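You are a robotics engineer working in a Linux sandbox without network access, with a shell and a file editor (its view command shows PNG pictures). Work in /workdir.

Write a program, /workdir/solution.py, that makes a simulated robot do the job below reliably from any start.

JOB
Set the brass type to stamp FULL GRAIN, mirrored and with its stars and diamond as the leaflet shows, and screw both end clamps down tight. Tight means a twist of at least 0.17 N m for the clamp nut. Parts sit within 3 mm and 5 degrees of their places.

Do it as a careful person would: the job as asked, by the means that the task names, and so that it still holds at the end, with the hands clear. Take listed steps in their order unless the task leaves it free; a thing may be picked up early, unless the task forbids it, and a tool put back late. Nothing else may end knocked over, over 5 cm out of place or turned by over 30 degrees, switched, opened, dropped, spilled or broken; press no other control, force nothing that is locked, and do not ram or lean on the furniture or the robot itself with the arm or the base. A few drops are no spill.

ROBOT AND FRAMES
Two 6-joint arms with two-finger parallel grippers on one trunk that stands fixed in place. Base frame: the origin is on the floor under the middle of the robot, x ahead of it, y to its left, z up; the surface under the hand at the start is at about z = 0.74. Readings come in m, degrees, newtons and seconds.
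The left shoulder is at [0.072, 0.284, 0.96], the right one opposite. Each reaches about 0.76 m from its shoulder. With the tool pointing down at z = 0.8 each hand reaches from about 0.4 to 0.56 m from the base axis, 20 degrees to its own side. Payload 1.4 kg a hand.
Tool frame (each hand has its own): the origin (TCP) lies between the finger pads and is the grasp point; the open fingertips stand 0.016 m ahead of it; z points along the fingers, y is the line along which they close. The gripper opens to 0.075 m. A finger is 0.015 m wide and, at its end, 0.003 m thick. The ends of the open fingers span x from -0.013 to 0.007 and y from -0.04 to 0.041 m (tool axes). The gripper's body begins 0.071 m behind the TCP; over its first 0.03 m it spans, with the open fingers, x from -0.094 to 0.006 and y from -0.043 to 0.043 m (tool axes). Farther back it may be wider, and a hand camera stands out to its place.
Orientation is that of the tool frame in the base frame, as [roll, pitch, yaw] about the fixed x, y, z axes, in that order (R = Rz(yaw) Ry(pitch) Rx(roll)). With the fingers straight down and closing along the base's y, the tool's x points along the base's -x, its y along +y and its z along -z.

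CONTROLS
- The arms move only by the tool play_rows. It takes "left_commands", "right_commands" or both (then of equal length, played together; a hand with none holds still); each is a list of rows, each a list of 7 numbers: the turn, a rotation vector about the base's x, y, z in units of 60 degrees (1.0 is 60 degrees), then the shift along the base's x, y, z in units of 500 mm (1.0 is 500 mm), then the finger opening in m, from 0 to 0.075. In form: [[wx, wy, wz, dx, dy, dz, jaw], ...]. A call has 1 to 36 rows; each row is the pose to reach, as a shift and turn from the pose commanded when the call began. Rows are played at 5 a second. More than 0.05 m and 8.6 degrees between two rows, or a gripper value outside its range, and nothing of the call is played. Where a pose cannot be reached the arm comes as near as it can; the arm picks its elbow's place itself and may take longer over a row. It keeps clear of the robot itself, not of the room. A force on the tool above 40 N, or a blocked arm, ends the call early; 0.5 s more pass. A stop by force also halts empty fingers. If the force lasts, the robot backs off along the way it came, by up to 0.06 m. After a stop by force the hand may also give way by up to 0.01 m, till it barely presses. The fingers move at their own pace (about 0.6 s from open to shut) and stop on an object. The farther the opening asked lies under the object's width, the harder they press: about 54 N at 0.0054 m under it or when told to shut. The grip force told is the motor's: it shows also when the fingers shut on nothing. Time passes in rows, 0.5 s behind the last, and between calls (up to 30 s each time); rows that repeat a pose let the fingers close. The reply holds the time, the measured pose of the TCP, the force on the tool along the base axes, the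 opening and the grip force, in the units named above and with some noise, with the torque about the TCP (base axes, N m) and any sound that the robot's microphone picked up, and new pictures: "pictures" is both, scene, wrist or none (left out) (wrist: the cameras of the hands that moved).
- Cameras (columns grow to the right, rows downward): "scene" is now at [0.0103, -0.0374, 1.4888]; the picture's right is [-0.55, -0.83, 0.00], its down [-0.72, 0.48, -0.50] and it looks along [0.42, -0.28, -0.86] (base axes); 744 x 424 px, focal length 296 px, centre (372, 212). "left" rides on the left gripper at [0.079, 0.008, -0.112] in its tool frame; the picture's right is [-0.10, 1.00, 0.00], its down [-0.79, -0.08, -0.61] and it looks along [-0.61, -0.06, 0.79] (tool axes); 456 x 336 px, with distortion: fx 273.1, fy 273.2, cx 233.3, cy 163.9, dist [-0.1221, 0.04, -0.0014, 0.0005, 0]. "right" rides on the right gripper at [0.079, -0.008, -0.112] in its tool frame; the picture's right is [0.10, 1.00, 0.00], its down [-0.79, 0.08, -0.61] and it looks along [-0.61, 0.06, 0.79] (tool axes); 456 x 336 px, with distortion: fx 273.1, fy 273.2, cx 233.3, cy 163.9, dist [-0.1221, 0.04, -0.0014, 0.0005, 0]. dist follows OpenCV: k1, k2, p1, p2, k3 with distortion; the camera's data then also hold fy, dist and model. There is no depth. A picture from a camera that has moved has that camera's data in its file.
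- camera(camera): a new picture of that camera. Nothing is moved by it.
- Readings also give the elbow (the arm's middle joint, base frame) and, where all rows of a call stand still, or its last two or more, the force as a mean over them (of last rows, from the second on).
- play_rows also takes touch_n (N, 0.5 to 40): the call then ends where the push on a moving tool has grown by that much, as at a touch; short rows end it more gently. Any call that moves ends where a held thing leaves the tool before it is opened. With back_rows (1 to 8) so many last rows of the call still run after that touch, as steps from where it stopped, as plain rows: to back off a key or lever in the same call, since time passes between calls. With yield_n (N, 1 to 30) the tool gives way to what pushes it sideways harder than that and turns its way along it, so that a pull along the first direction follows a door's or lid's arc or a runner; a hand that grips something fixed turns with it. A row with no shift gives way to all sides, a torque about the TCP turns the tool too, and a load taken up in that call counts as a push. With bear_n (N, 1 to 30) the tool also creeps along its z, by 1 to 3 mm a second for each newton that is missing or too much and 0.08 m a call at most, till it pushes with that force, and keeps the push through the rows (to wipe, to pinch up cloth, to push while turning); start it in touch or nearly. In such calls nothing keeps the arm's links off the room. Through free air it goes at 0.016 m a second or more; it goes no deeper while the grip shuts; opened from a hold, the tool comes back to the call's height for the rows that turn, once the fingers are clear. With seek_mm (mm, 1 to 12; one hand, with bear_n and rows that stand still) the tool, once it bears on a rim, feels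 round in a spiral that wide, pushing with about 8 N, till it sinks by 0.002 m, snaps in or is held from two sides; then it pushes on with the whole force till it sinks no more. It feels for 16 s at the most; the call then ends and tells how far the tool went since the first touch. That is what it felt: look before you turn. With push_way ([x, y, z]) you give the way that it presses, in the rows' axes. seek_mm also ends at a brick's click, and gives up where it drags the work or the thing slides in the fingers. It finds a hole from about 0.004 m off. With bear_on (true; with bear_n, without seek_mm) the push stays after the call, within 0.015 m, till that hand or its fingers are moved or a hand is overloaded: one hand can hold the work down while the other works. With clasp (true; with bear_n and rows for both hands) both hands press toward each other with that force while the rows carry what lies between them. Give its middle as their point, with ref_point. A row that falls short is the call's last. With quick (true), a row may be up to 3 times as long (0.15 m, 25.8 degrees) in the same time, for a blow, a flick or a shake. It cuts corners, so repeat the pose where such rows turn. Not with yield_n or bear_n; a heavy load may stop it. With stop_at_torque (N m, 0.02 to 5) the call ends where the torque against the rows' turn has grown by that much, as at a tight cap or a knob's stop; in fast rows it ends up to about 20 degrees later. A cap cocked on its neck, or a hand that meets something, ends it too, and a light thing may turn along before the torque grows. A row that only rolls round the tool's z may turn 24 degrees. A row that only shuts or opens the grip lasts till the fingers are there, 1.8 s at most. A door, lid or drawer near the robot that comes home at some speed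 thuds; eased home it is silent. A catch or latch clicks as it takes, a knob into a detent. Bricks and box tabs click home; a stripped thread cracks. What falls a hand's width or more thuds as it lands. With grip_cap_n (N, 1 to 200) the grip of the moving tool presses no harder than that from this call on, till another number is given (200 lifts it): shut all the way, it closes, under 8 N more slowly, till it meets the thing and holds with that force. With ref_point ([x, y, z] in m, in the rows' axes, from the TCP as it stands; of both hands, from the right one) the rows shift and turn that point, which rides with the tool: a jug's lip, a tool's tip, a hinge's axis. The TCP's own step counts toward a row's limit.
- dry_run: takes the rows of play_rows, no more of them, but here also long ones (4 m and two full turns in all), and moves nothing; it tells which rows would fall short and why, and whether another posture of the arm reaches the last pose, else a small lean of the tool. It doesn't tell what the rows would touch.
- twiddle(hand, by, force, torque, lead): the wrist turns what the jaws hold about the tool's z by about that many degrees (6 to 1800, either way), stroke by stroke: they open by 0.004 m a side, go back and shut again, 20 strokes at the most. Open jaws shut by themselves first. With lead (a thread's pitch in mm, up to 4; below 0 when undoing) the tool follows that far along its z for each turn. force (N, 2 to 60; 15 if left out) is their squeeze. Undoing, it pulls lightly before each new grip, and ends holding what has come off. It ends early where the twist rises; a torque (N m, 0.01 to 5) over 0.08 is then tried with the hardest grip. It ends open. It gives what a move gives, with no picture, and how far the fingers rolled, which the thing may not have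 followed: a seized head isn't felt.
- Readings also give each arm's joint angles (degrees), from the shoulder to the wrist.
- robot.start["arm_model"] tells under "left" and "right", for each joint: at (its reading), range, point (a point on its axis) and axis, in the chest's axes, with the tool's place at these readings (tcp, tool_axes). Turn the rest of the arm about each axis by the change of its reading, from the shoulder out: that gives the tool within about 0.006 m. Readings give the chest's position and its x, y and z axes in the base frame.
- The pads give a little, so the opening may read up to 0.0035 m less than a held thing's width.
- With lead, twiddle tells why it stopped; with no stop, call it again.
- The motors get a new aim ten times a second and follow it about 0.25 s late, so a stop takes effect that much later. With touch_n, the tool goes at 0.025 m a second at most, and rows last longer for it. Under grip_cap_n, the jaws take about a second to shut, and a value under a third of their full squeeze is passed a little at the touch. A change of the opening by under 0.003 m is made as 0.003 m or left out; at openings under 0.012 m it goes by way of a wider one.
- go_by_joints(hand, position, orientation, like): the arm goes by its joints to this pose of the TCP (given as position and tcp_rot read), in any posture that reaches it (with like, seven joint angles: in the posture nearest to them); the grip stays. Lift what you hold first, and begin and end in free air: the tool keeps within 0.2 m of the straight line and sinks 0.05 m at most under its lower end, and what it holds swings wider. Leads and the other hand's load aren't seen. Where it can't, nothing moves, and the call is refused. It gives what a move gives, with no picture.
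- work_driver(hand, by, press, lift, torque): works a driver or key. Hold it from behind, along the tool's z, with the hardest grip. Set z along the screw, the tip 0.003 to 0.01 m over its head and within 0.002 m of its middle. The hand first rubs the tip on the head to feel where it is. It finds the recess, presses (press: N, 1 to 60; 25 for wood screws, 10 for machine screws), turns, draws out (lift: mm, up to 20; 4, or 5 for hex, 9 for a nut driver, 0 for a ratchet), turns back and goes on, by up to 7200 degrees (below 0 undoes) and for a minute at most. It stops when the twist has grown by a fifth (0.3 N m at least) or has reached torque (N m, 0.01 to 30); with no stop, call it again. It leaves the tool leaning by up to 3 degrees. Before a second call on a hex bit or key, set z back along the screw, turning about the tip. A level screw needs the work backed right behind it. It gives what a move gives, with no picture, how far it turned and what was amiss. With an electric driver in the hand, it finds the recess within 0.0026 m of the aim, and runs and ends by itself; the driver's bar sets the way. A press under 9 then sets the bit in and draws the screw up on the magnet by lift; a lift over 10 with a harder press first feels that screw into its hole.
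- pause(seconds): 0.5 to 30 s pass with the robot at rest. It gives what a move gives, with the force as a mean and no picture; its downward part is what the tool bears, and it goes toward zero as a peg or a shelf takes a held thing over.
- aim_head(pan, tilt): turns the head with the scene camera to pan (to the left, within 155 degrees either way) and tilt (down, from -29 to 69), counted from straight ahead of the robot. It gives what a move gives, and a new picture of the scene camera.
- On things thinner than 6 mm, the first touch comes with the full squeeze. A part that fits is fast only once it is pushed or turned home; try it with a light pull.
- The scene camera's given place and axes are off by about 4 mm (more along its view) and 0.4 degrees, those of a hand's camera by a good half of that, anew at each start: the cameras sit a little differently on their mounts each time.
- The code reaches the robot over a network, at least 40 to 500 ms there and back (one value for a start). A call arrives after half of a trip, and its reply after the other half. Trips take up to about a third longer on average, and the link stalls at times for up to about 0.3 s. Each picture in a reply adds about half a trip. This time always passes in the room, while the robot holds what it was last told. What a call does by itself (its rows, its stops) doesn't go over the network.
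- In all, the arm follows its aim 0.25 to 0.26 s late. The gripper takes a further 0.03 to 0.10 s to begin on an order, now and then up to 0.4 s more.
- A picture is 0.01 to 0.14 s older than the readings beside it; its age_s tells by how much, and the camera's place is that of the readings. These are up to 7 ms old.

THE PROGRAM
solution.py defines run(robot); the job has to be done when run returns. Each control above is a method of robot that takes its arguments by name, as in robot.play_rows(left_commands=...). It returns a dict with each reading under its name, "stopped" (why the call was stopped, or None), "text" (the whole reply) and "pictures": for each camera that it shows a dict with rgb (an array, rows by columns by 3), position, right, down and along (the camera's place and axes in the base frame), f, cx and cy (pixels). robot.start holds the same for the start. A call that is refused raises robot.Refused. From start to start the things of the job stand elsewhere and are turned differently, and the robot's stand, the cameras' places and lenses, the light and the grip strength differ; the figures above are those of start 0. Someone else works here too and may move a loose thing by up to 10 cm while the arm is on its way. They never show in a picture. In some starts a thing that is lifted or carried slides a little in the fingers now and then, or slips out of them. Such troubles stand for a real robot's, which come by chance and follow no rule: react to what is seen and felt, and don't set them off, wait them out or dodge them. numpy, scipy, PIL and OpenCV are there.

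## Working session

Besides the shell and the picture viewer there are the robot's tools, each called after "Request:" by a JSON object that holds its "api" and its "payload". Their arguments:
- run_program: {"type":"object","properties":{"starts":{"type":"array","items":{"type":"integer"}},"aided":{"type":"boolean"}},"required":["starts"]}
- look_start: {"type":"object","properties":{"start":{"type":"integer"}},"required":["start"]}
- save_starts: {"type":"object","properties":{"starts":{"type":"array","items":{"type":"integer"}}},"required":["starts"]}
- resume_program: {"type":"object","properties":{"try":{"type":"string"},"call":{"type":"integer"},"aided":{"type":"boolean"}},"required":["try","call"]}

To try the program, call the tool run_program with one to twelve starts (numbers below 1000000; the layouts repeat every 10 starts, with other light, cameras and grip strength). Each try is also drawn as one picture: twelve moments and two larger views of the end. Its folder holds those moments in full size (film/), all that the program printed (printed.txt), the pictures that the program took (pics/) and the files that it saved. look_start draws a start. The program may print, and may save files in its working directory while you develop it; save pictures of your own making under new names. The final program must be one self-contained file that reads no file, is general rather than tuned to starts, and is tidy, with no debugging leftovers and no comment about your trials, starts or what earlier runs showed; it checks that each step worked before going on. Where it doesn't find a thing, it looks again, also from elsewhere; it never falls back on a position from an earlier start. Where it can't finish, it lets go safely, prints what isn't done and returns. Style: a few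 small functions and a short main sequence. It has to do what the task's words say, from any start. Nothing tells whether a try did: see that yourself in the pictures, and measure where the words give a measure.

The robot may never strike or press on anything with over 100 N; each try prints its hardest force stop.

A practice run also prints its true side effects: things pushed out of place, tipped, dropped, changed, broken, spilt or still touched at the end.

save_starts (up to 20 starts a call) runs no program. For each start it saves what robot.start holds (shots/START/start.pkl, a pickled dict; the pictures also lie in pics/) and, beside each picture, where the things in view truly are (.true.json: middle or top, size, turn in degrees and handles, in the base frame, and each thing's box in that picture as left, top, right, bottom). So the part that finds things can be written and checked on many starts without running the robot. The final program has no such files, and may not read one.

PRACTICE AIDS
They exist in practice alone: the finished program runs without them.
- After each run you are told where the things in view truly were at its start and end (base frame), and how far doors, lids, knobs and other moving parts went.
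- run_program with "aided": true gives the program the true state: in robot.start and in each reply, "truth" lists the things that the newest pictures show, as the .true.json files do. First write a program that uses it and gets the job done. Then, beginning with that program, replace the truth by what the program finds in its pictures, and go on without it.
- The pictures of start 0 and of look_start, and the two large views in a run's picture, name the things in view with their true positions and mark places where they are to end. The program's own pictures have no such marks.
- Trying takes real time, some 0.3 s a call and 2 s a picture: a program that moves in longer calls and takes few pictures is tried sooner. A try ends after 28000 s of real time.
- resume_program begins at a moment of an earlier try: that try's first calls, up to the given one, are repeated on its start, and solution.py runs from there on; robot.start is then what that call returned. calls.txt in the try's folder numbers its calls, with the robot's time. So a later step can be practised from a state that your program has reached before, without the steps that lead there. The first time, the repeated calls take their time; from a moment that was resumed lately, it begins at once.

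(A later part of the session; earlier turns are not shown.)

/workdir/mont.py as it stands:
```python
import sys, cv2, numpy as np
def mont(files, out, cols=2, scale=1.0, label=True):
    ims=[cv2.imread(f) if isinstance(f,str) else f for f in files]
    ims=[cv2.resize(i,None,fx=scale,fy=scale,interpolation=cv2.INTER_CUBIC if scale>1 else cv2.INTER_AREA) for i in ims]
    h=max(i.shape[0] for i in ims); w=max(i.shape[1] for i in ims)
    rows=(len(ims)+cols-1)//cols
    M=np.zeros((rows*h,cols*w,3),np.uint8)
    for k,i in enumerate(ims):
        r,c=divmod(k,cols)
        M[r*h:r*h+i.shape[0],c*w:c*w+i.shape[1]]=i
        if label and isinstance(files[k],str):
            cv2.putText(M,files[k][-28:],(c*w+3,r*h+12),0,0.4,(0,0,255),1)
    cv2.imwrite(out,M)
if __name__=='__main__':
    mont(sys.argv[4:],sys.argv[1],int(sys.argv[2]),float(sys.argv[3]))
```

View /workdir/v/a.png

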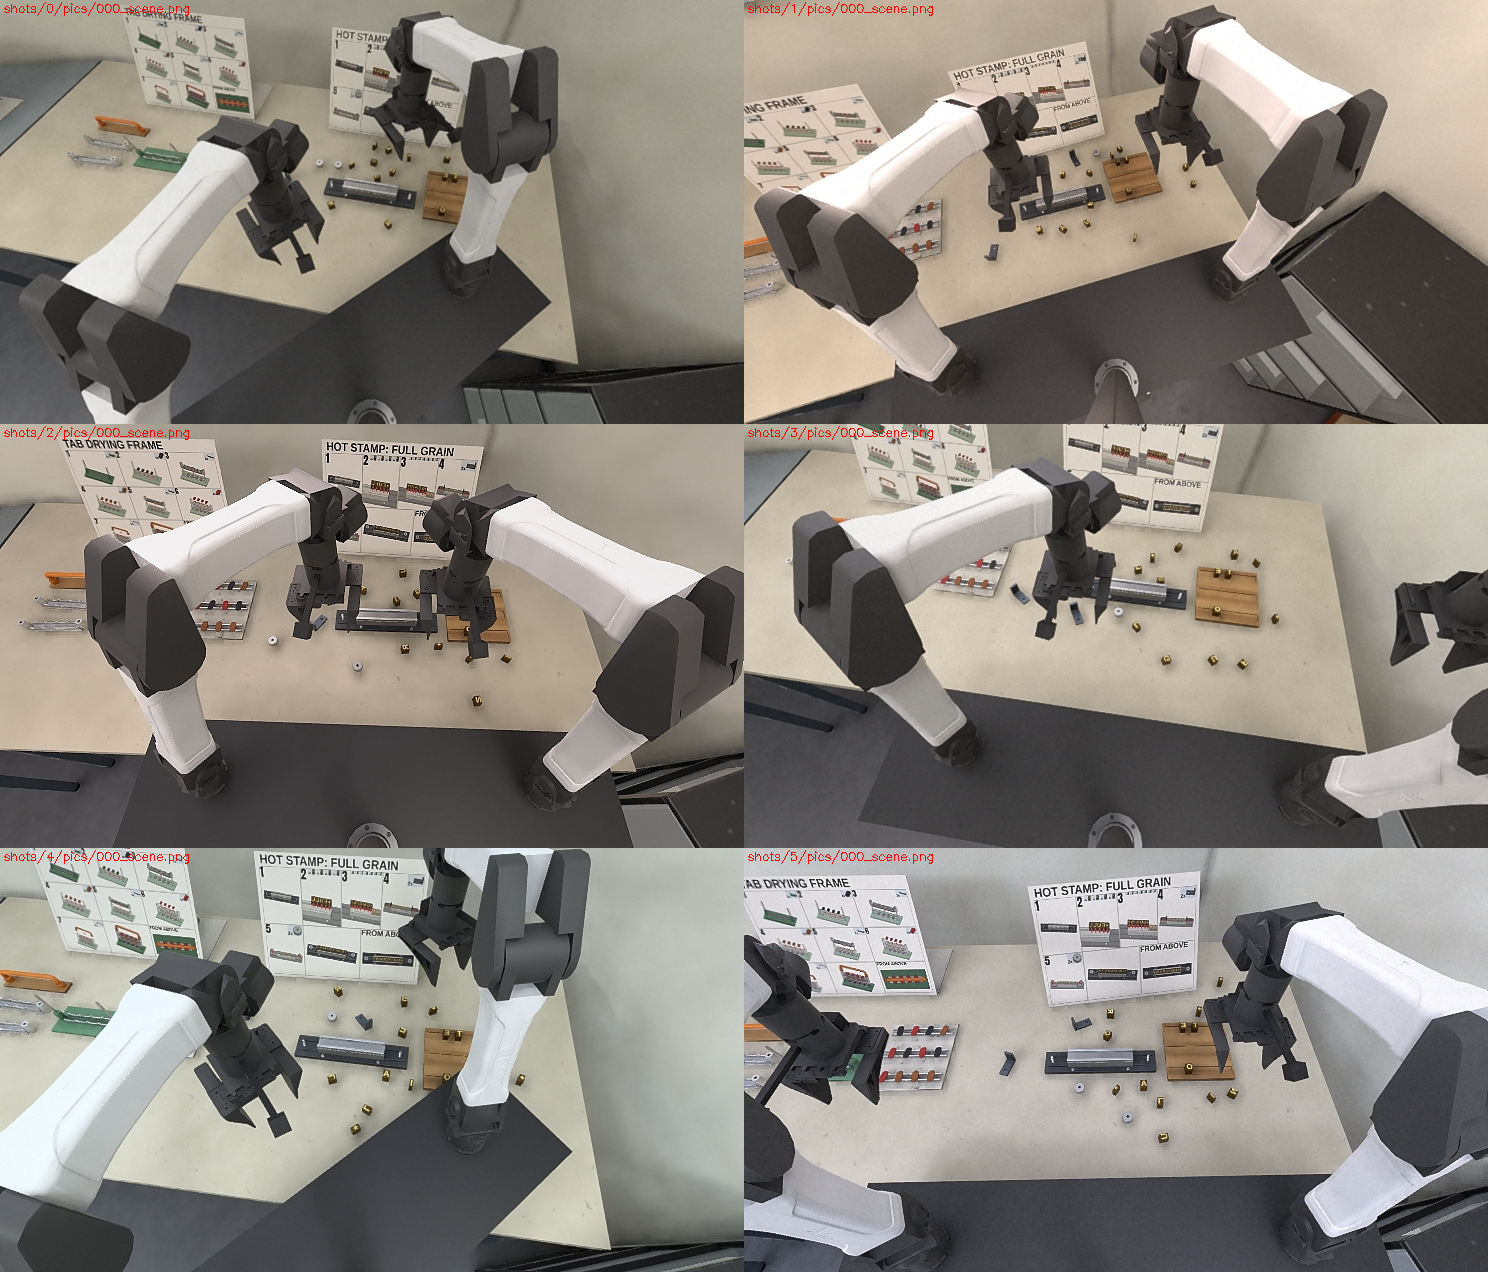

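View /workdir/v/b.png

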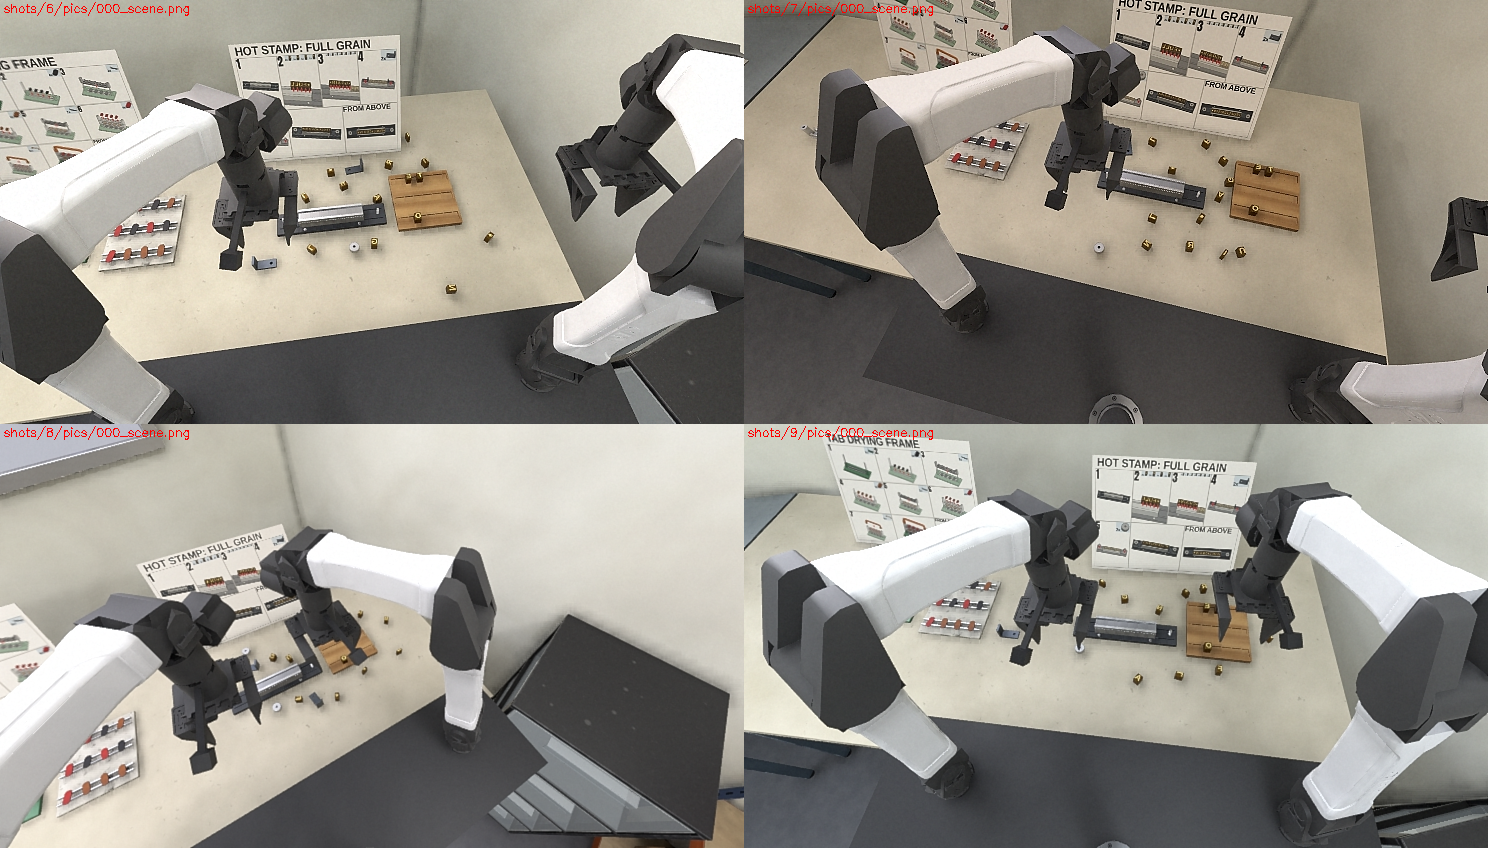

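```bash
cd /workdir; cat > t0.py <<'E'
import pickle, numpy as np
d=pickle.load(open('shots/5/start.pkl','rb'))
p=d['pictures']['scene']
def ray(p,u,v):
    return p['along']+p['right']*(u-p['cx'])/p['f']+p['down']*(v-p['cy'])/p['f']
def hit(p,u,v,z):
    r=ray(p,u,v); return p['position']+r*(z-p['position'][2])/r[2]
for uv in [(300,157),(453,148),(301,212),(412,210),(420,175),(487,172),(492,232),(421,232)]:
    print(uv,hit(p,*uv,0.74))
for z in (0.9,0.95,1.0):
    print(z,hit(p,285,34,z),hit(p,456,24,z))
import cv2
im=p['rgb'][10:290,250:520,::-1]
cv2.imwrite('v/a.png',cv2.resize(im,None,fx=4,fy=4,interpolation=cv2.INTER_CUBIC))
E
python3 t0.py
```

```text
(300, 157) [0.65776885 0.18648624 0.74      ]
(453, 148) [ 0.68212412 -0.24392944  0.74      ]
(301, 212) [0.47855966 0.16841601 0.74      ]
(412, 210) [ 0.47889197 -0.11148486  0.74      ]
(420, 175) [ 0.58868714 -0.1417667   0.74      ]
(487, 172) [ 0.59519436 -0.32393707  0.74      ]
(492, 232) [ 0.41235703 -0.30114261  0.74      ]
(421, 232) [ 0.41579527 -0.12840117  0.74      ]
0.9 [0.97909186 0.22897732 0.9       ] [ 1.01888244 -0.26814829  0.9       ]
0.95 [0.89800574 0.20945567 0.95      ] [ 0.93442309 -0.24552636  0.95      ]
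1.0 [0.81691962 0.18993403 1.        ] [ 0.84996375 -0.22290443  1.        ]
```

View /workdir/v/a.png

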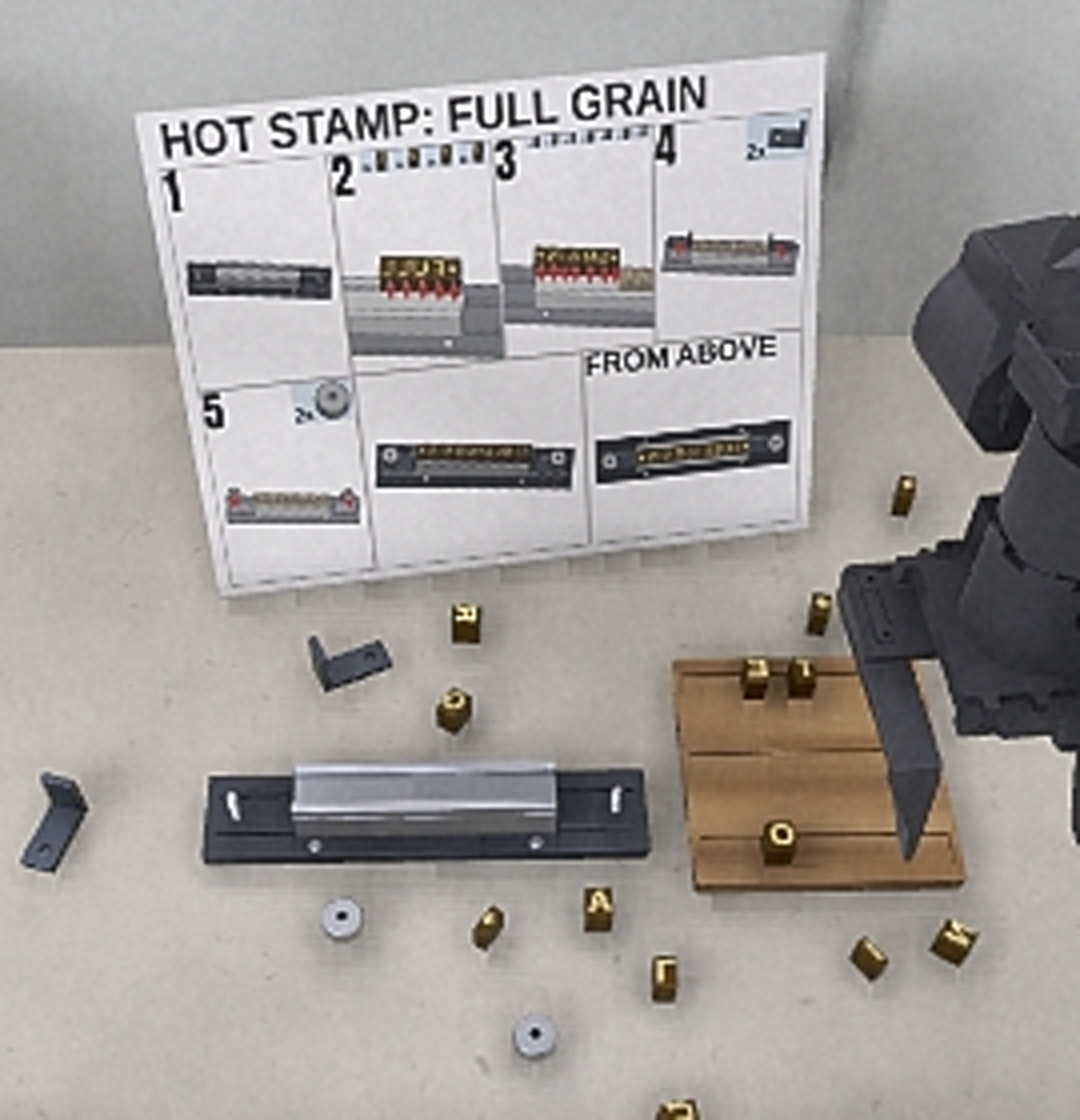

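```bash
cd /workdir; cat > lib0.py <<'E'
import numpy as np, cv2, pickle, time
from scipy.spatial.transform import Rotation as Rot
DOWN=np.diag([-1.,1.,-1.])
def Rz(d): return Rot.from_euler('z',d,degrees=True).as_matrix()
def Ry(d): return Rot.from_euler('y',d,degrees=True).as_matrix()
def Rx(d): return Rot.from_euler('x',d,degrees=True).as_matrix()
class Bot:
    def __init__(s,robot):
        s.r=robot; s.last=robot.start; s.jaw={'left':robot.start['left_opening'],'right':robot.start['right_opening']}; s.log=[]
    def pose(s,h):
        return np.array(s.last[h+'_position']), Rot.from_euler('xyz',s.last[h+'_tcp_rot'],degrees=True).as_matrix()
    def rel(s,h,dp=(0,0,0),w=(0,0,0),jaw=None,step=0.04,astep=8,hold=0,**kw):
        dp=np.array(dp,float); w=np.array(w,float)
        if jaw is not None: s.jaw[h]=jaw
        n=int(max(1,np.ceil(np.linalg.norm(dp)/step),np.ceil(np.linalg.norm(w)/astep)))
        rows=[list(w*k/n/60)+list(dp*k/n/0.5)+[s.jaw[h]] for k in range(1,n+1)]
        rows+= [rows[-1]]*hold
        s.last=s.r.play_rows(**{h+'_commands':[[float(x) for x in r] for r in rows]},**kw)
        if s.last['stopped']: print('STOPPED',s.last['stopped'])
        return s.last
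    def go(s,h,p,R,**kw):
        p0,R0=s.pose(h)
        w=Rot.from_matrix(R@R0.T).as_rotvec(degrees=True)
        s.rel(h,np.array(p)-p0,w,**kw)
        p1,R1=s.pose(h)
        print(h,'go',np.round(p,4),'err mm',np.round((p1-p)*1000,1),'deg',np.round(Rot.from_matrix(R1@R.T).as_rotvec(degrees=True),1),'F',s.last[h+'_contact_force'],'t',s.last['time'])
        return s.last
    def pic(s,c):
        r=s.r.camera(camera=c); s.log.append(r); return r['pictures'][c]
    def save(s,name='log.pkl'):
        pickle.dump(s.log,open(name,'wb'))
E
cat > body.py <<'E'
def run(robot):
    b=Bot(robot)
    print([m for m in dir(robot) if not m.startswith('_')])
    print(robot.start.keys())
    h='right'
    b.go(h,[0.45,-0.15,0.95],DOWN)
    print(b.last['text'])
    # leaflet plane
    o=np.array([0.658,0.186,0.74]); ex=np.array([0.024,-0.43,0]); ey=np.array([0.165,0.005,0.26])
    n=np.cross(ex,ey); n/=np.linalg.norm(n)
    if n[0]>0: n=-n
    R=Ry(-25)@DOWN
    for (a,c,d) in [(0.8,0.35,0.10),(0.8,0.3,0.045),(0.45,0.3,0.045),(0.38,0.62,0.045),(0.62,0.62,0.045),(0.87,0.62,0.045),(0.15,0.62,0.045),(0.15,0.3,0.045)]:
        p=o+a*ex+c*ey+n*d
        b.go(h,p,R,step=0.03,touch_n=None) if False else b.go(h,p,R,step=0.03)
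        b.pic(h)
    print(b.log[-1]['text'])
    b.go(h,[0.5,0.0,0.9],DOWN)
    for p,R in [([0.5,0.03,0.82],Ry(25)@DOWN),([0.5,-0.07,0.81],Ry(25)@DOWN),([0.5,-0.07,0.81],DOWN),([0.49,-0.07,0.81],Rz(90)@DOWN),([0.49,0.1,0.81],Rz(90)@DOWN),([0.46,0.24,0.81],Rz(60)@DOWN)]:
        b.go(h,p,R,step=0.03)
        b.pic(h)
    b.save()
E
cat lib0.py body.py > solution.py
```

```text
(no output)
```

Request:
{"api": "run_program", "payload": {"starts": [5], "aided": true}}

```text
start 5: the program ran to its end; ended at 18 s after 30 calls; force stops 0; side effects: none; picture: runs/003_start5/film.png
truly, at the start (base frame, m): star type middle [0.73, -0.314, 0.752], turned 74.0 degrees; letter f type middle [0.618, -0.285, 0.752], turned -20.0 degrees; letter u type middle [0.27, -0.109, 0.752], turned 11.0 degrees; letter l type middle [0.354, -0.109, 0.752], turned 88.0 degrees; diamond type middle [0.389, -0.007, 0.752], turned 54.0 degrees; letter g type middle [0.547, 0.012, 0.752], turned -124.0 degrees; letter r type middle [0.619, 0.003, 0.752], turned 175.0 degrees; letter a type middle [0.4, -0.073, 0.752], turned -89.0 degrees; letter i type middle [0.364, -0.229, 0.752], turned 123.0 degrees; letter n type middle [0.374, -0.281, 0.752], turned 146.0 degrees; star type middle [0.623, -0.237, 0.752], turned 78.0 degrees; end clamp middle [0.463, 0.262, 0.757], turned 162.0 degrees; end clamp middle [0.591, 0.08, 0.757], turned -66.0 degrees; clamp nut middle [0.393, 0.079, 0.751], turned -24.0 degrees; clamp nut middle [0.318, -0.032, 0.751], turned 54.0 degrees; letter o type middle [0.438, -0.184, 0.761], turned -90.0 degrees
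truly, at the end (base frame, m): star type middle [0.73, -0.314, 0.752], turned 74.0 degrees; letter f type middle [0.618, -0.285, 0.752], turned -20.0 degrees; letter u type middle [0.27, -0.109, 0.752], turned 11.0 degrees; letter l type middle [0.354, -0.109, 0.752], turned 88.0 degrees; letter l type middle [0.544, -0.336, 0.752], turned -155.0 degrees; diamond type middle [0.389, -0.007, 0.752], turned 54.0 degrees; letter g type middle [0.547, 0.012, 0.752], turned -124.0 degrees; letter r type middle [0.619, 0.003, 0.752], turned 175.0 degrees; letter a type middle [0.4, -0.073, 0.752], turned -89.0 degrees; letter n type middle [0.374, -0.281, 0.752], turned 146.0 degrees; star type middle [0.623, -0.237, 0.752], turned 78.0 degrees; end clamp middle [0.463, 0.262, 0.757], turned 162.0 degrees; end clamp middle [0.591, 0.08, 0.757], turned -66.0 degrees; clamp nut middle [0.393, 0.079, 0.751], turned -24.0 degrees; clamp nut middle [0.318, -0.032, 0.751], turned 54.0 degrees; letter e type middle [0.562, -0.184, 0.761], turned -90.0 degrees
[ 0.45 -0.15  0.95] err mm [-0.4  0.2 -1. ] deg [ 0.6 -0.6  0.4] F [2.6, 0.3, 1.4] t 1.6
time: 1.6
left_position: [0.2765, 0.4356, 0.9697]
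left_tcp_rot: [179.5, -0.2, -179.7]
left_contact_force: [-0.9, 0.2, 0.0]
left_ft_torque: [0.0, 0.0, -0.01]
left_opening: 0.075
left_grasp_force: 0.1
left_joint angles: [-27.3, 4.7, 0.0, 102.0, 73.2, 90.5, -27.0]
left_elbow: [0.097, 0.3192, 1.223]
right_position: [0.4496, -0.1498, 0.949]
right_tcp_rot: [179.4, 0.6, -179.6]
right_contact_force: [2.6, 0.3, 1.4]
right_ft_torque: [0.02, 0.01, 0.04]
right_opening: 0.075
right_grasp_force: 0.1
right_joint angles: [19.0, 45.3, 0.0, 48.5, 85.6, 89.6, 18.6]
right_elbow: [0.2562, -0.232, 1.1462]
right joints allow a turn about the tool's z of: [100.0, -140.0]
chest position: [0.0001, 0.0001, 0.9599]
chest axes: [[1.0, 0.0, 0.0], [0.0, 1.0, 0.0], [0.0, 0.0, 1.0]]
head pan, tilt: [-1.1, 58.9]
right go [ 0.6507 -0.161   0.8846] err mm [-94.   14.3  37.3] deg [ 1.8  8.8 -0. ] F [-2.0, -0.7, -3.3] t 3.0
right go [ 0.6888 -0.1586  0.8421] err mm [-137.5    7.5   74.1] deg [ 1.2 10.7 -0.3] F [1.1, 0.0, -1.5] t 3.9
right go [ 0.6804 -0.0081  0.8421] err mm [-133.5 -142.4   76.7] deg [ 0.7 11.2 -0.1] F [-0.7, -1.3, 1.0] t 4.7
right go [0.7315 0.0236 0.9253] err mm [-182.7 -172.7   -9.2] deg [ 0.8 11.   0.1] F [-1.6, -0.8, 0.0] t 5.6
right go [ 0.7372 -0.0796  0.9253] err mm [-191.   -70.3  -13.4] deg [ 0.5 12.   0.1] F [1.6, 0.7, -1.3] t 6.4
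right go [ 0.7432 -0.1871  0.9253] err mm [-201.1   35.8  -13.6] deg [ 0.2 13.  -0. ] F [0.6, 0.6, -0.7] t 7.2
right go [0.726  0.1225 0.9253] err mm [-183.9 -272.9  -13. ] deg [ 0.2 12.9  0.1] F [-0.2, -0.5, -0.6] t 8.1
right go [0.6732 0.1209 0.8421] err mm [-133.1 -268.6   67. ] deg [ 0.1 13.4  0.2] F [1.0, -0.9, -1.8] t 8.9
taken
right go [0.5 0.  0.9] err mm [  45.4 -140.5   13.9] deg [  0.8 -13.6   0.2] F [-1.7, -0.7, 0.3] t 9.8
right go [0.5  0.03 0.82] err mm [  44.6 -169.1   94.3] deg [  0.9 -38.8  -0.3] F [-3.1, -1.8, -0.2] t 10.5
right go [ 0.5  -0.07  0.81] err mm [ 50.5 -66.2  98.9] deg [  1.4 -39.7  -0.3] F [-3.9, -0.7, -0.5] t 11.4
right go [ 0.5  -0.07  0.81] err mm [ 23.1 -20.4  22.2] deg [ 1.1 -6.2  0.4] F [0.6, 0.4, -0.8] t 12.8
right go [ 0.49 -0.07  0.81] err mm [-22.   -6.4   5. ] deg [-5.  -1.6 -0.6] F [3.2, 2.7, -0.9] t 15.8
right go [0.49 0.1  0.81] err mm [  -7.5 -113.9    4.6] deg [-1.5 -3.9  0.1] F [-3.0, -1.4, 0.2] t 17.1
right go [0.46 0.24 0.81] err mm [  23.1 -250.5   -6.9] deg [-2.4 -3.5 29.8] F [1.3, 0.1, -1.6] t 17.9
```

```bash
cd /workdir; ls runs/003_start5 runs/003_start5/*/; head -20 runs/003_start5/printed.txt; cat runs/003_start5/calls.txt | cut -c1-300; python3 mont.py v/a.png 4 1 runs/003_start5/pics/*right.png
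```

```text
runs/003_start5:
calls.txt
film
film.png
log.pkl
pics
printed.txt
solution.py

runs/003_start5/film/:
00_0s.png
01_0s.png
02_6s.png
03_6s.png
04_6s.png
05_11s.png
06_11s.png
07_16s.png
08_16s.png
09_16s.png
10_18s.png
11_18s.png

runs/003_start5/pics/:
000_left.json
000_left.png
000_right.json
000_right.png
000_scene.json
000_scene.png
003_right.json
003_right.png
005_right.json
005_right.png
007_right.json
007_right.png
010_right.json
010_right.png
012_right.json
012_right.png
014_right.json
014_right.png
016_right.json
016_right.png
018_right.json
018_right.png
021_right.json
021_right.png
024_right.json
024_right.png
026_right.json
026_right.png
029_right.json
029_right.png
031_right.json
031_right.png
033_right.json
033_right.png
['Refused', 'start']
dict_keys(['stopped', 'text', 'time', 'left_position', 'left_tcp_rot', 'left_contact_force', 'left_ft_torque', 'left_opening', 'left_grasp_force', 'left_joint angles', 'left_elbow', 'right_position', 'right_tcp_rot', 'right_contact_force', 'right_ft_torque', 'right_opening', 'right_grasp_force', 'right_joint angles', 'right_elbow', 'chest position', 'chest axes', 'head pan, tilt', 'truth', 'pictures', 'arm_model'])
right go [ 0.45 -0.15  0.95] err mm [-0.4  0.2 -1. ] deg [ 0.6 -0.6  0.4] F [2.6, 0.3, 1.4] t 1.6
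time: 1.6
left_position: [0.2765, 0.4356, 0.9697]
left_tcp_rot: [179.5, -0.2, -179.7]
left_contact_force: [-0.9, 0.2, 0.0]
left_ft_torque: [0.0, 0.0, -0.01]
left_opening: 0.075
left_grasp_force: 0.1
left_joint angles: [-27.3, 4.7, 0.0, 102.0, 73.2, 90.5, -27.0]
left_elbow: [0.097, 0.3192, 1.223]
right_position: [0.4496, -0.1498, 0.949]
right_tcp_rot: [179.4, 0.6, -179.6]
right_contact_force: [2.6, 0.3, 1.4]
right_ft_torque: [0.02, 0.01, 0.04]
right_opening: 0.075
right_grasp_force: 0.1
right_joint angles: [19.0, 45.3, 0.0, 48.5, 85.6, 89.6, 18.6]
right_elbow: [0.2562, -0.232, 1.1462]
1 1.6 s play_rows
2 3.0 s play_rows
3 3.1 s camera
4 3.9 s play_rows
5 3.9 s camera
6 4.7 s play_rows
7 4.8 s camera
8 5.6 s play_rows
9 5.6 s camera
10 6.4 s play_rows
11 6.5 s camera
12 7.2 s play_rows
13 7.3 s camera
14 8.1 s play_rows
15 8.1 s camera
16 8.9 s play_rows
17 9.0 s camera
18 9.8 s play_rows
19 10.5 s play_rows
20 10.6 s camera
21 11.4 s play_rows
22 11.4 s camera
23 12.8 s play_rows
24 12.9 s camera
25 15.8 s play_rows
26 15.9 s camera
27 17.1 s play_rows
28 17.1 s camera
29 17.9 s play_rows
30 18.0 s camera
```

View /workdir/v/a.png

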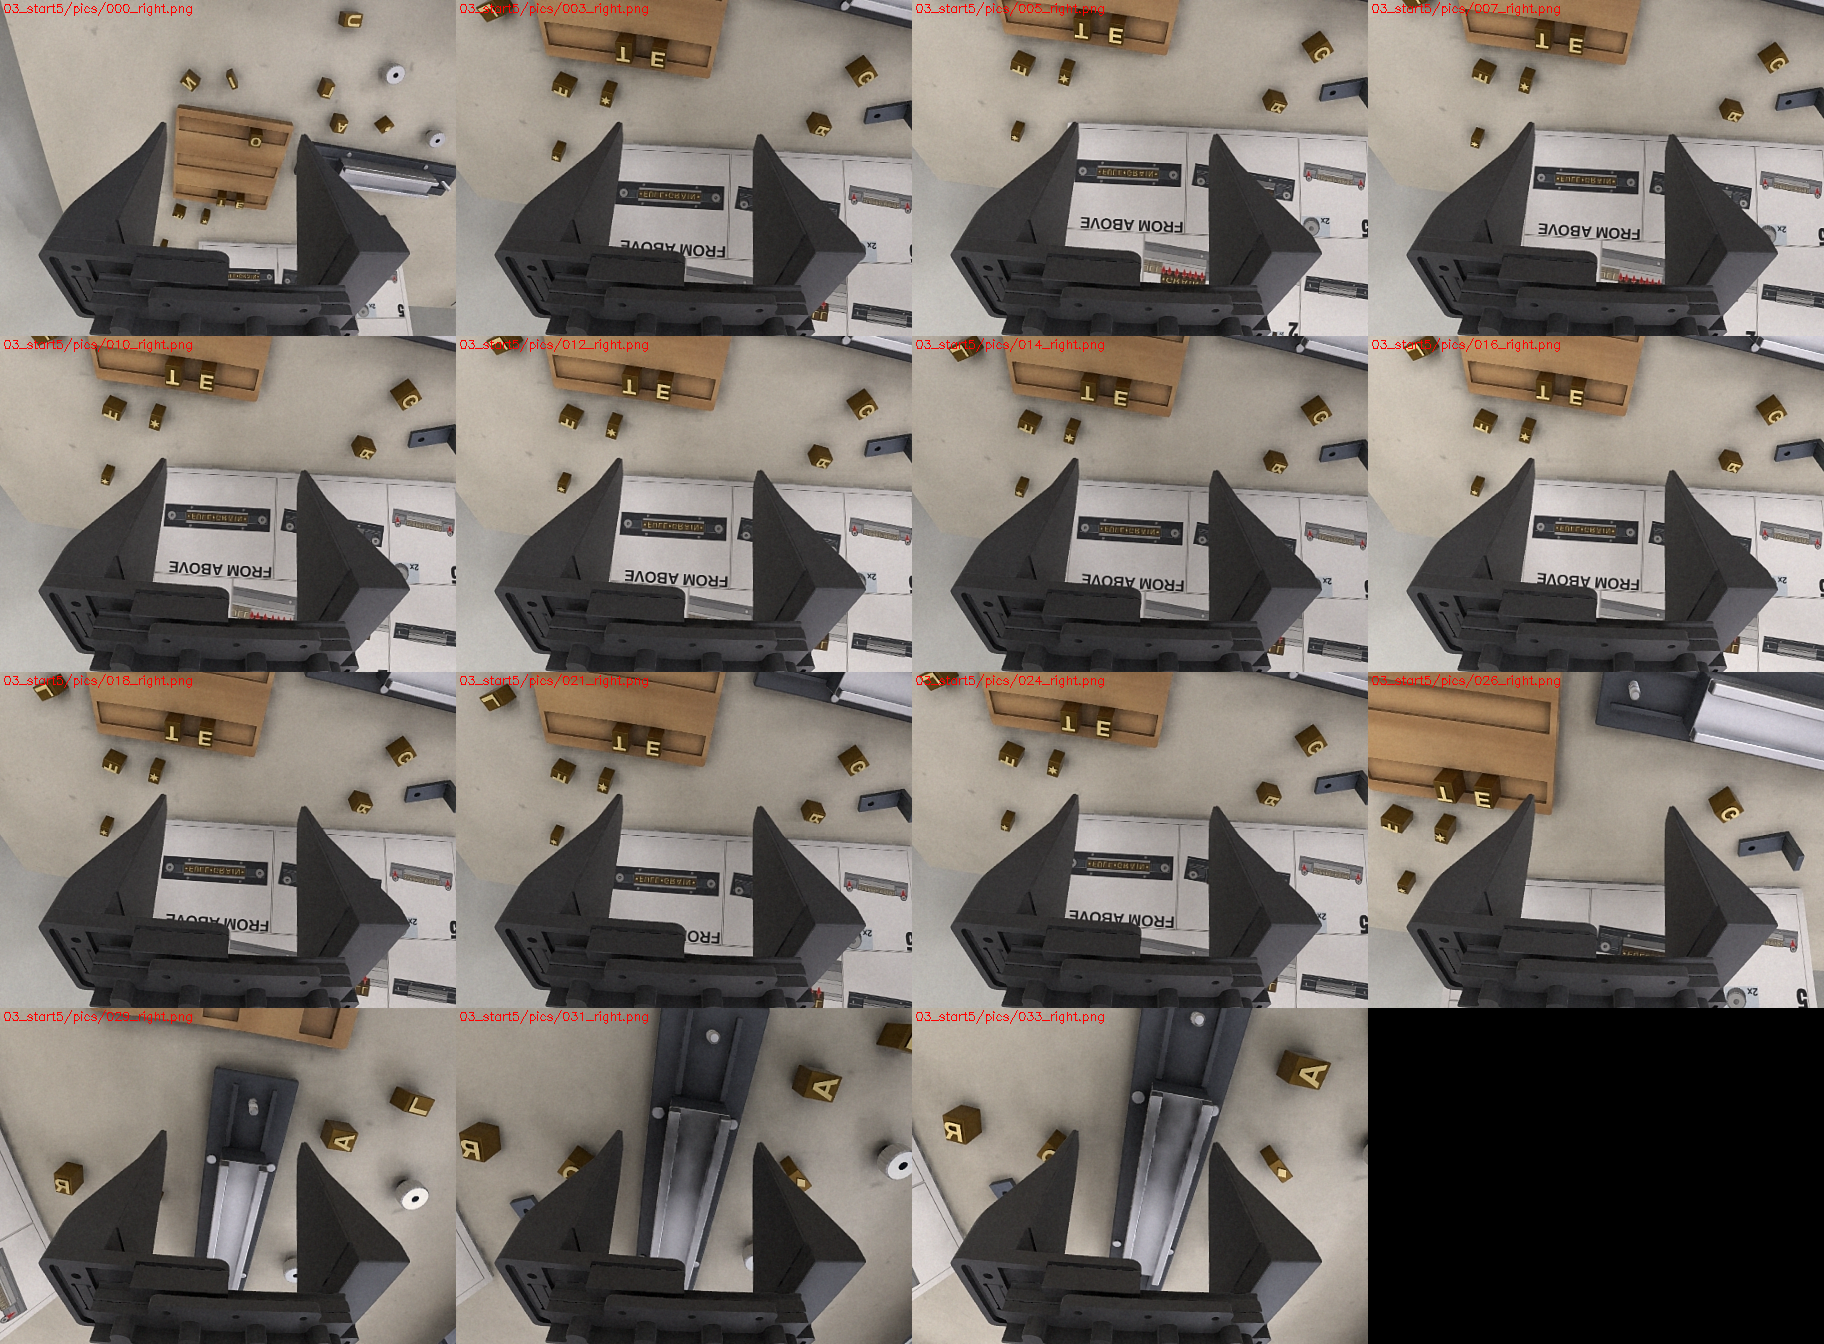

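View /workdir/runs/003_start5/film.png

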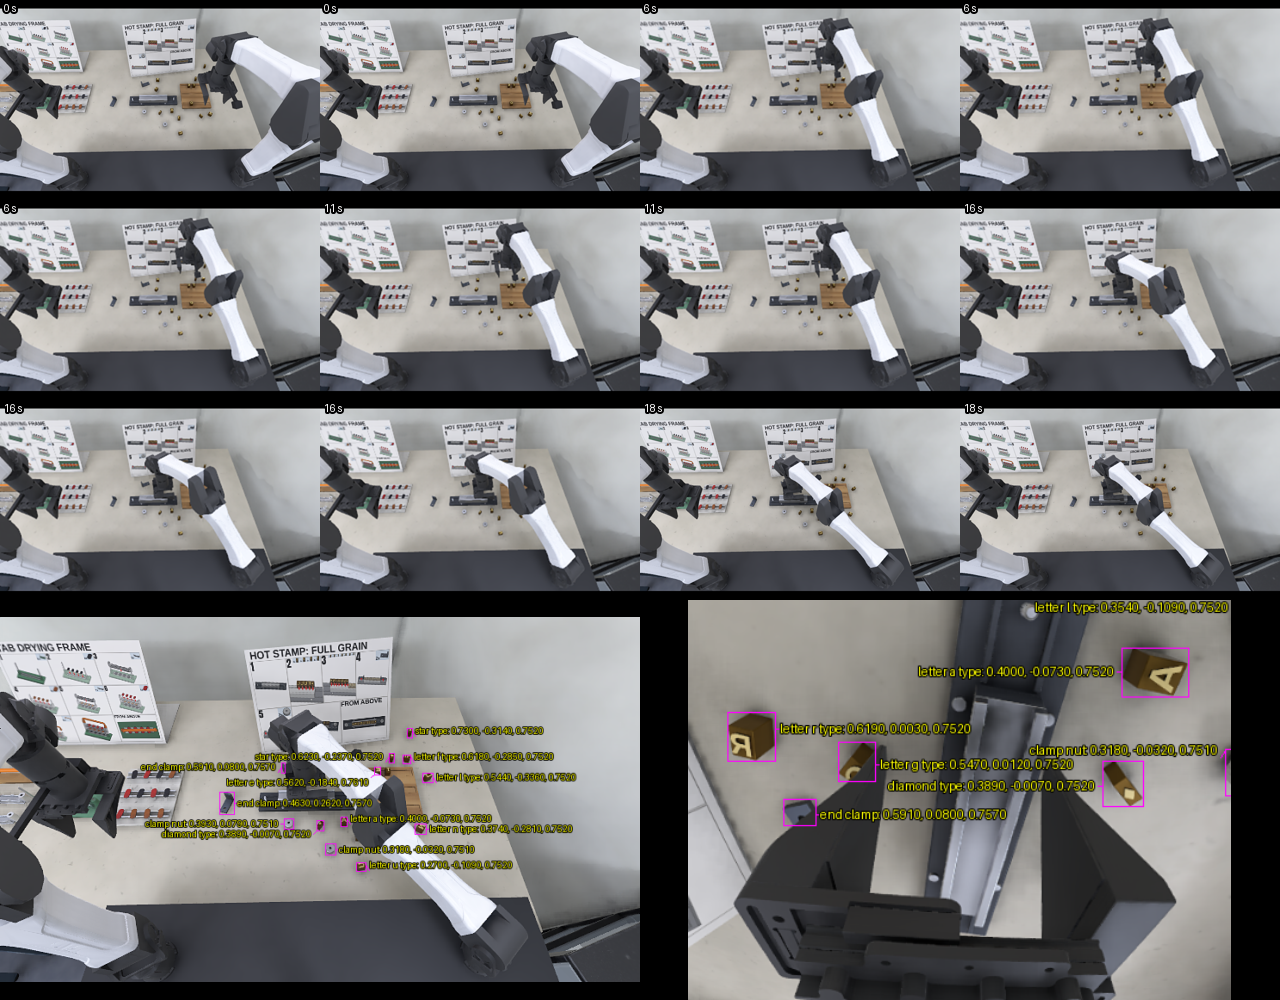

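```bash
cd /workdir; cat > kin.py <<'E'
import numpy as np, pickle
from scipy.spatial.transform import Rotation as Rot
from scipy.optimize import least_squares
class Kin:
    def __init__(s,m):
        s.idx=[0,1,3,4,5,6]
        s.at=np.array(m['at'])[s.idx]; s.rng=np.array(m['range'])[s.idx]
        s.pt=np.array(m['point'])[s.idx]+[0,0,0.96]; s.ax=np.array(m['axis'])[s.idx]; s.ax/=np.linalg.norm(s.ax,axis=1)[:,None]
        s.tcp=np.array(m['tcp'])+[0,0,0.96]; s.R=np.array(m['tool_axes']).T
    def fk(s,q,full=False):
        R=np.eye(3); t=np.zeros(3); pts=[];axs=[]
        for i in range(6):
            pts.append(R@s.pt[i]+t); axs.append(R@s.ax[i])
            r=Rot.from_rotvec(s.ax[i]*np.radians(q[i]-s.at[i])).as_matrix()
            t=R@(s.pt[i]-r@s.pt[i])+t; R=R@r
        if full: return R@s.tcp+t,R@s.R,np.array(pts),np.array(axs)
        return R@s.tcp+t,R@s.R
    def ik(s,p,R,q0=None):
        q0=s.at if q0 is None else q0
        def f(q):
            a,b=s.fk(q); return np.r_[(a-p)*1000,Rot.from_matrix(b@R.T).as_rotvec(degrees=True)*3]
        r=least_squares(f,np.clip(q0,s.rng[:,0]+.1,s.rng[:,1]-.1),bounds=(s.rng[:,0],s.rng[:,1]))
        return r.x,np.linalg.norm(r.fun)
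if __name__=='__main__':
    np.set_printoptions(precision=4,suppress=True,linewidth=150)
    for st in (0,5,8):
      d=pickle.load(open(f'shots/{st}/start.pkl','rb'))
      for h in ('left','right'):
        k=Kin(d['arm_model'][h])
        p,R,pts,axs=k.fk(np.array([0,0,90,0,90,0.]),True)
        print(h,p,'\n',R,'\n',np.c_[pts,axs])
    L=pickle.load(open('runs/003_start5/log.pkl','rb'))
    print(L[0].keys())
E
python3 kin.py
```

```text
left [0.5654 0.3    1.2401] 
 [[ 0.0001 -0.      1.    ]
 [-0.      1.      0.0001]
 [-1.     -0.0001  0.0001]] 
 [[ 0.06    0.3     0.9191  0.      0.     -1.    ]
 [ 0.08    0.2999  0.96    0.      1.      0.    ]
 [ 0.08    0.3     1.224   0.      1.      0.    ]
 [ 0.325   0.3     1.284   0.      1.     -0.    ]
 [ 0.3991  0.3     1.3235 -0.0001  0.      1.    ]
 [ 0.4343  0.2999  1.284  -1.     -0.0001 -0.0001]]
right [ 0.5653 -0.3     1.24  ] 
 [[ 0.      0.      1.    ]
 [ 0.0001  1.      0.    ]
 [-1.      0.0001  0.    ]] 
 [[ 0.06   -0.3     0.9191  0.      0.      1.    ]
 [ 0.08   -0.2999  0.96   -0.      1.      0.    ]
 [ 0.08   -0.2999  1.224  -0.      1.      0.    ]
 [ 0.325  -0.3     1.284  -0.      1.      0.    ]
 [ 0.3991 -0.3     1.3235  0.      0.     -1.    ]
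 [ 0.4343 -0.3     1.284   1.      0.      0.    ]]
left [0.5654 0.3    1.24  ] 
 [[-0.0001 -0.0001  1.    ]
 [-0.0001  1.     -0.    ]
 [-1.     -0.     -0.0001]] 
 [[ 0.06    0.3     0.9191  0.      0.     -1.    ]
 [ 0.08    0.2999  0.96   -0.      1.      0.    ]
 [ 0.08    0.3     1.224  -0.      1.      0.    ]
 [ 0.325   0.3     1.2841 -0.      1.     -0.    ]
 [ 0.3991  0.3     1.3235  0.0001  0.      1.    ]
 [ 0.4343  0.3     1.284  -1.      0.      0.0001]]
right [ 0.5653 -0.2999  1.24  ] 
 [[ 0.     -0.0001  1.    ]
 [ 0.0001  1.      0.0001]
 [-1.      0.0001 -0.0001]] 
 [[ 0.06   -0.3     0.9191  0.      0.      1.    ]
 [ 0.08   -0.2999  0.96   -0.      1.      0.    ]
 [ 0.08   -0.3     1.224  -0.      1.     -0.    ]
 [ 0.325  -0.3     1.284  -0.      1.     -0.    ]
 [ 0.399  -0.3     1.3235 -0.     -0.     -1.    ]
 [ 0.4343 -0.3     1.284   1.      0.0001 -0.0001]]
left [0.5652 0.3    1.24  ] 
 [[ 0.  0.  1.]
 [-0.  1. -0.]
 [-1. -0. -0.]] 
 [[ 0.06    0.3     0.9191  0.      0.     -1.    ]
 [ 0.08    0.2999  0.96   -0.      1.      0.    ]
 [ 0.08    0.3     1.224  -0.      1.      0.    ]
 [ 0.325   0.3     1.284  -0.      1.      0.    ]
 [ 0.399   0.3     1.3235 -0.0001 -0.      1.    ]
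 [ 0.4343  0.3     1.284  -1.      0.      0.    ]]
right [ 0.5653 -0.3001  1.2399] 
 [[-0.      0.0001  1.    ]
 [-0.0001  1.     -0.    ]
 [-1.     -0.     -0.    ]] 
 [[ 0.06   -0.3     0.9191  0.      0.      1.    ]
 [ 0.08   -0.3     0.96    0.0001  1.      0.    ]
 [ 0.08   -0.3     1.224   0.0001  1.      0.    ]
 [ 0.325  -0.3     1.284   0.0001  1.     -0.    ]
 [ 0.399  -0.3001  1.3234 -0.      0.     -1.    ]
 [ 0.4343 -0.3001  1.2839  1.     -0.     -0.    ]]
dict_keys(['stopped', 'text', 'taken', 'truth', 'pictures'])
```

```bash
cd /workdir; python3 - <<'E'
import cv2,numpy as np
im=cv2.imread('runs/003_start5/pics/005_right.png')
a=cv2.resize(im[120:300,150:456],None,fx=5,fy=5,interpolation=cv2.INTER_LANCZOS4)[::-1,::-1]
cv2.imwrite('v/a.png',a)
E
```

```text
(no output)
```

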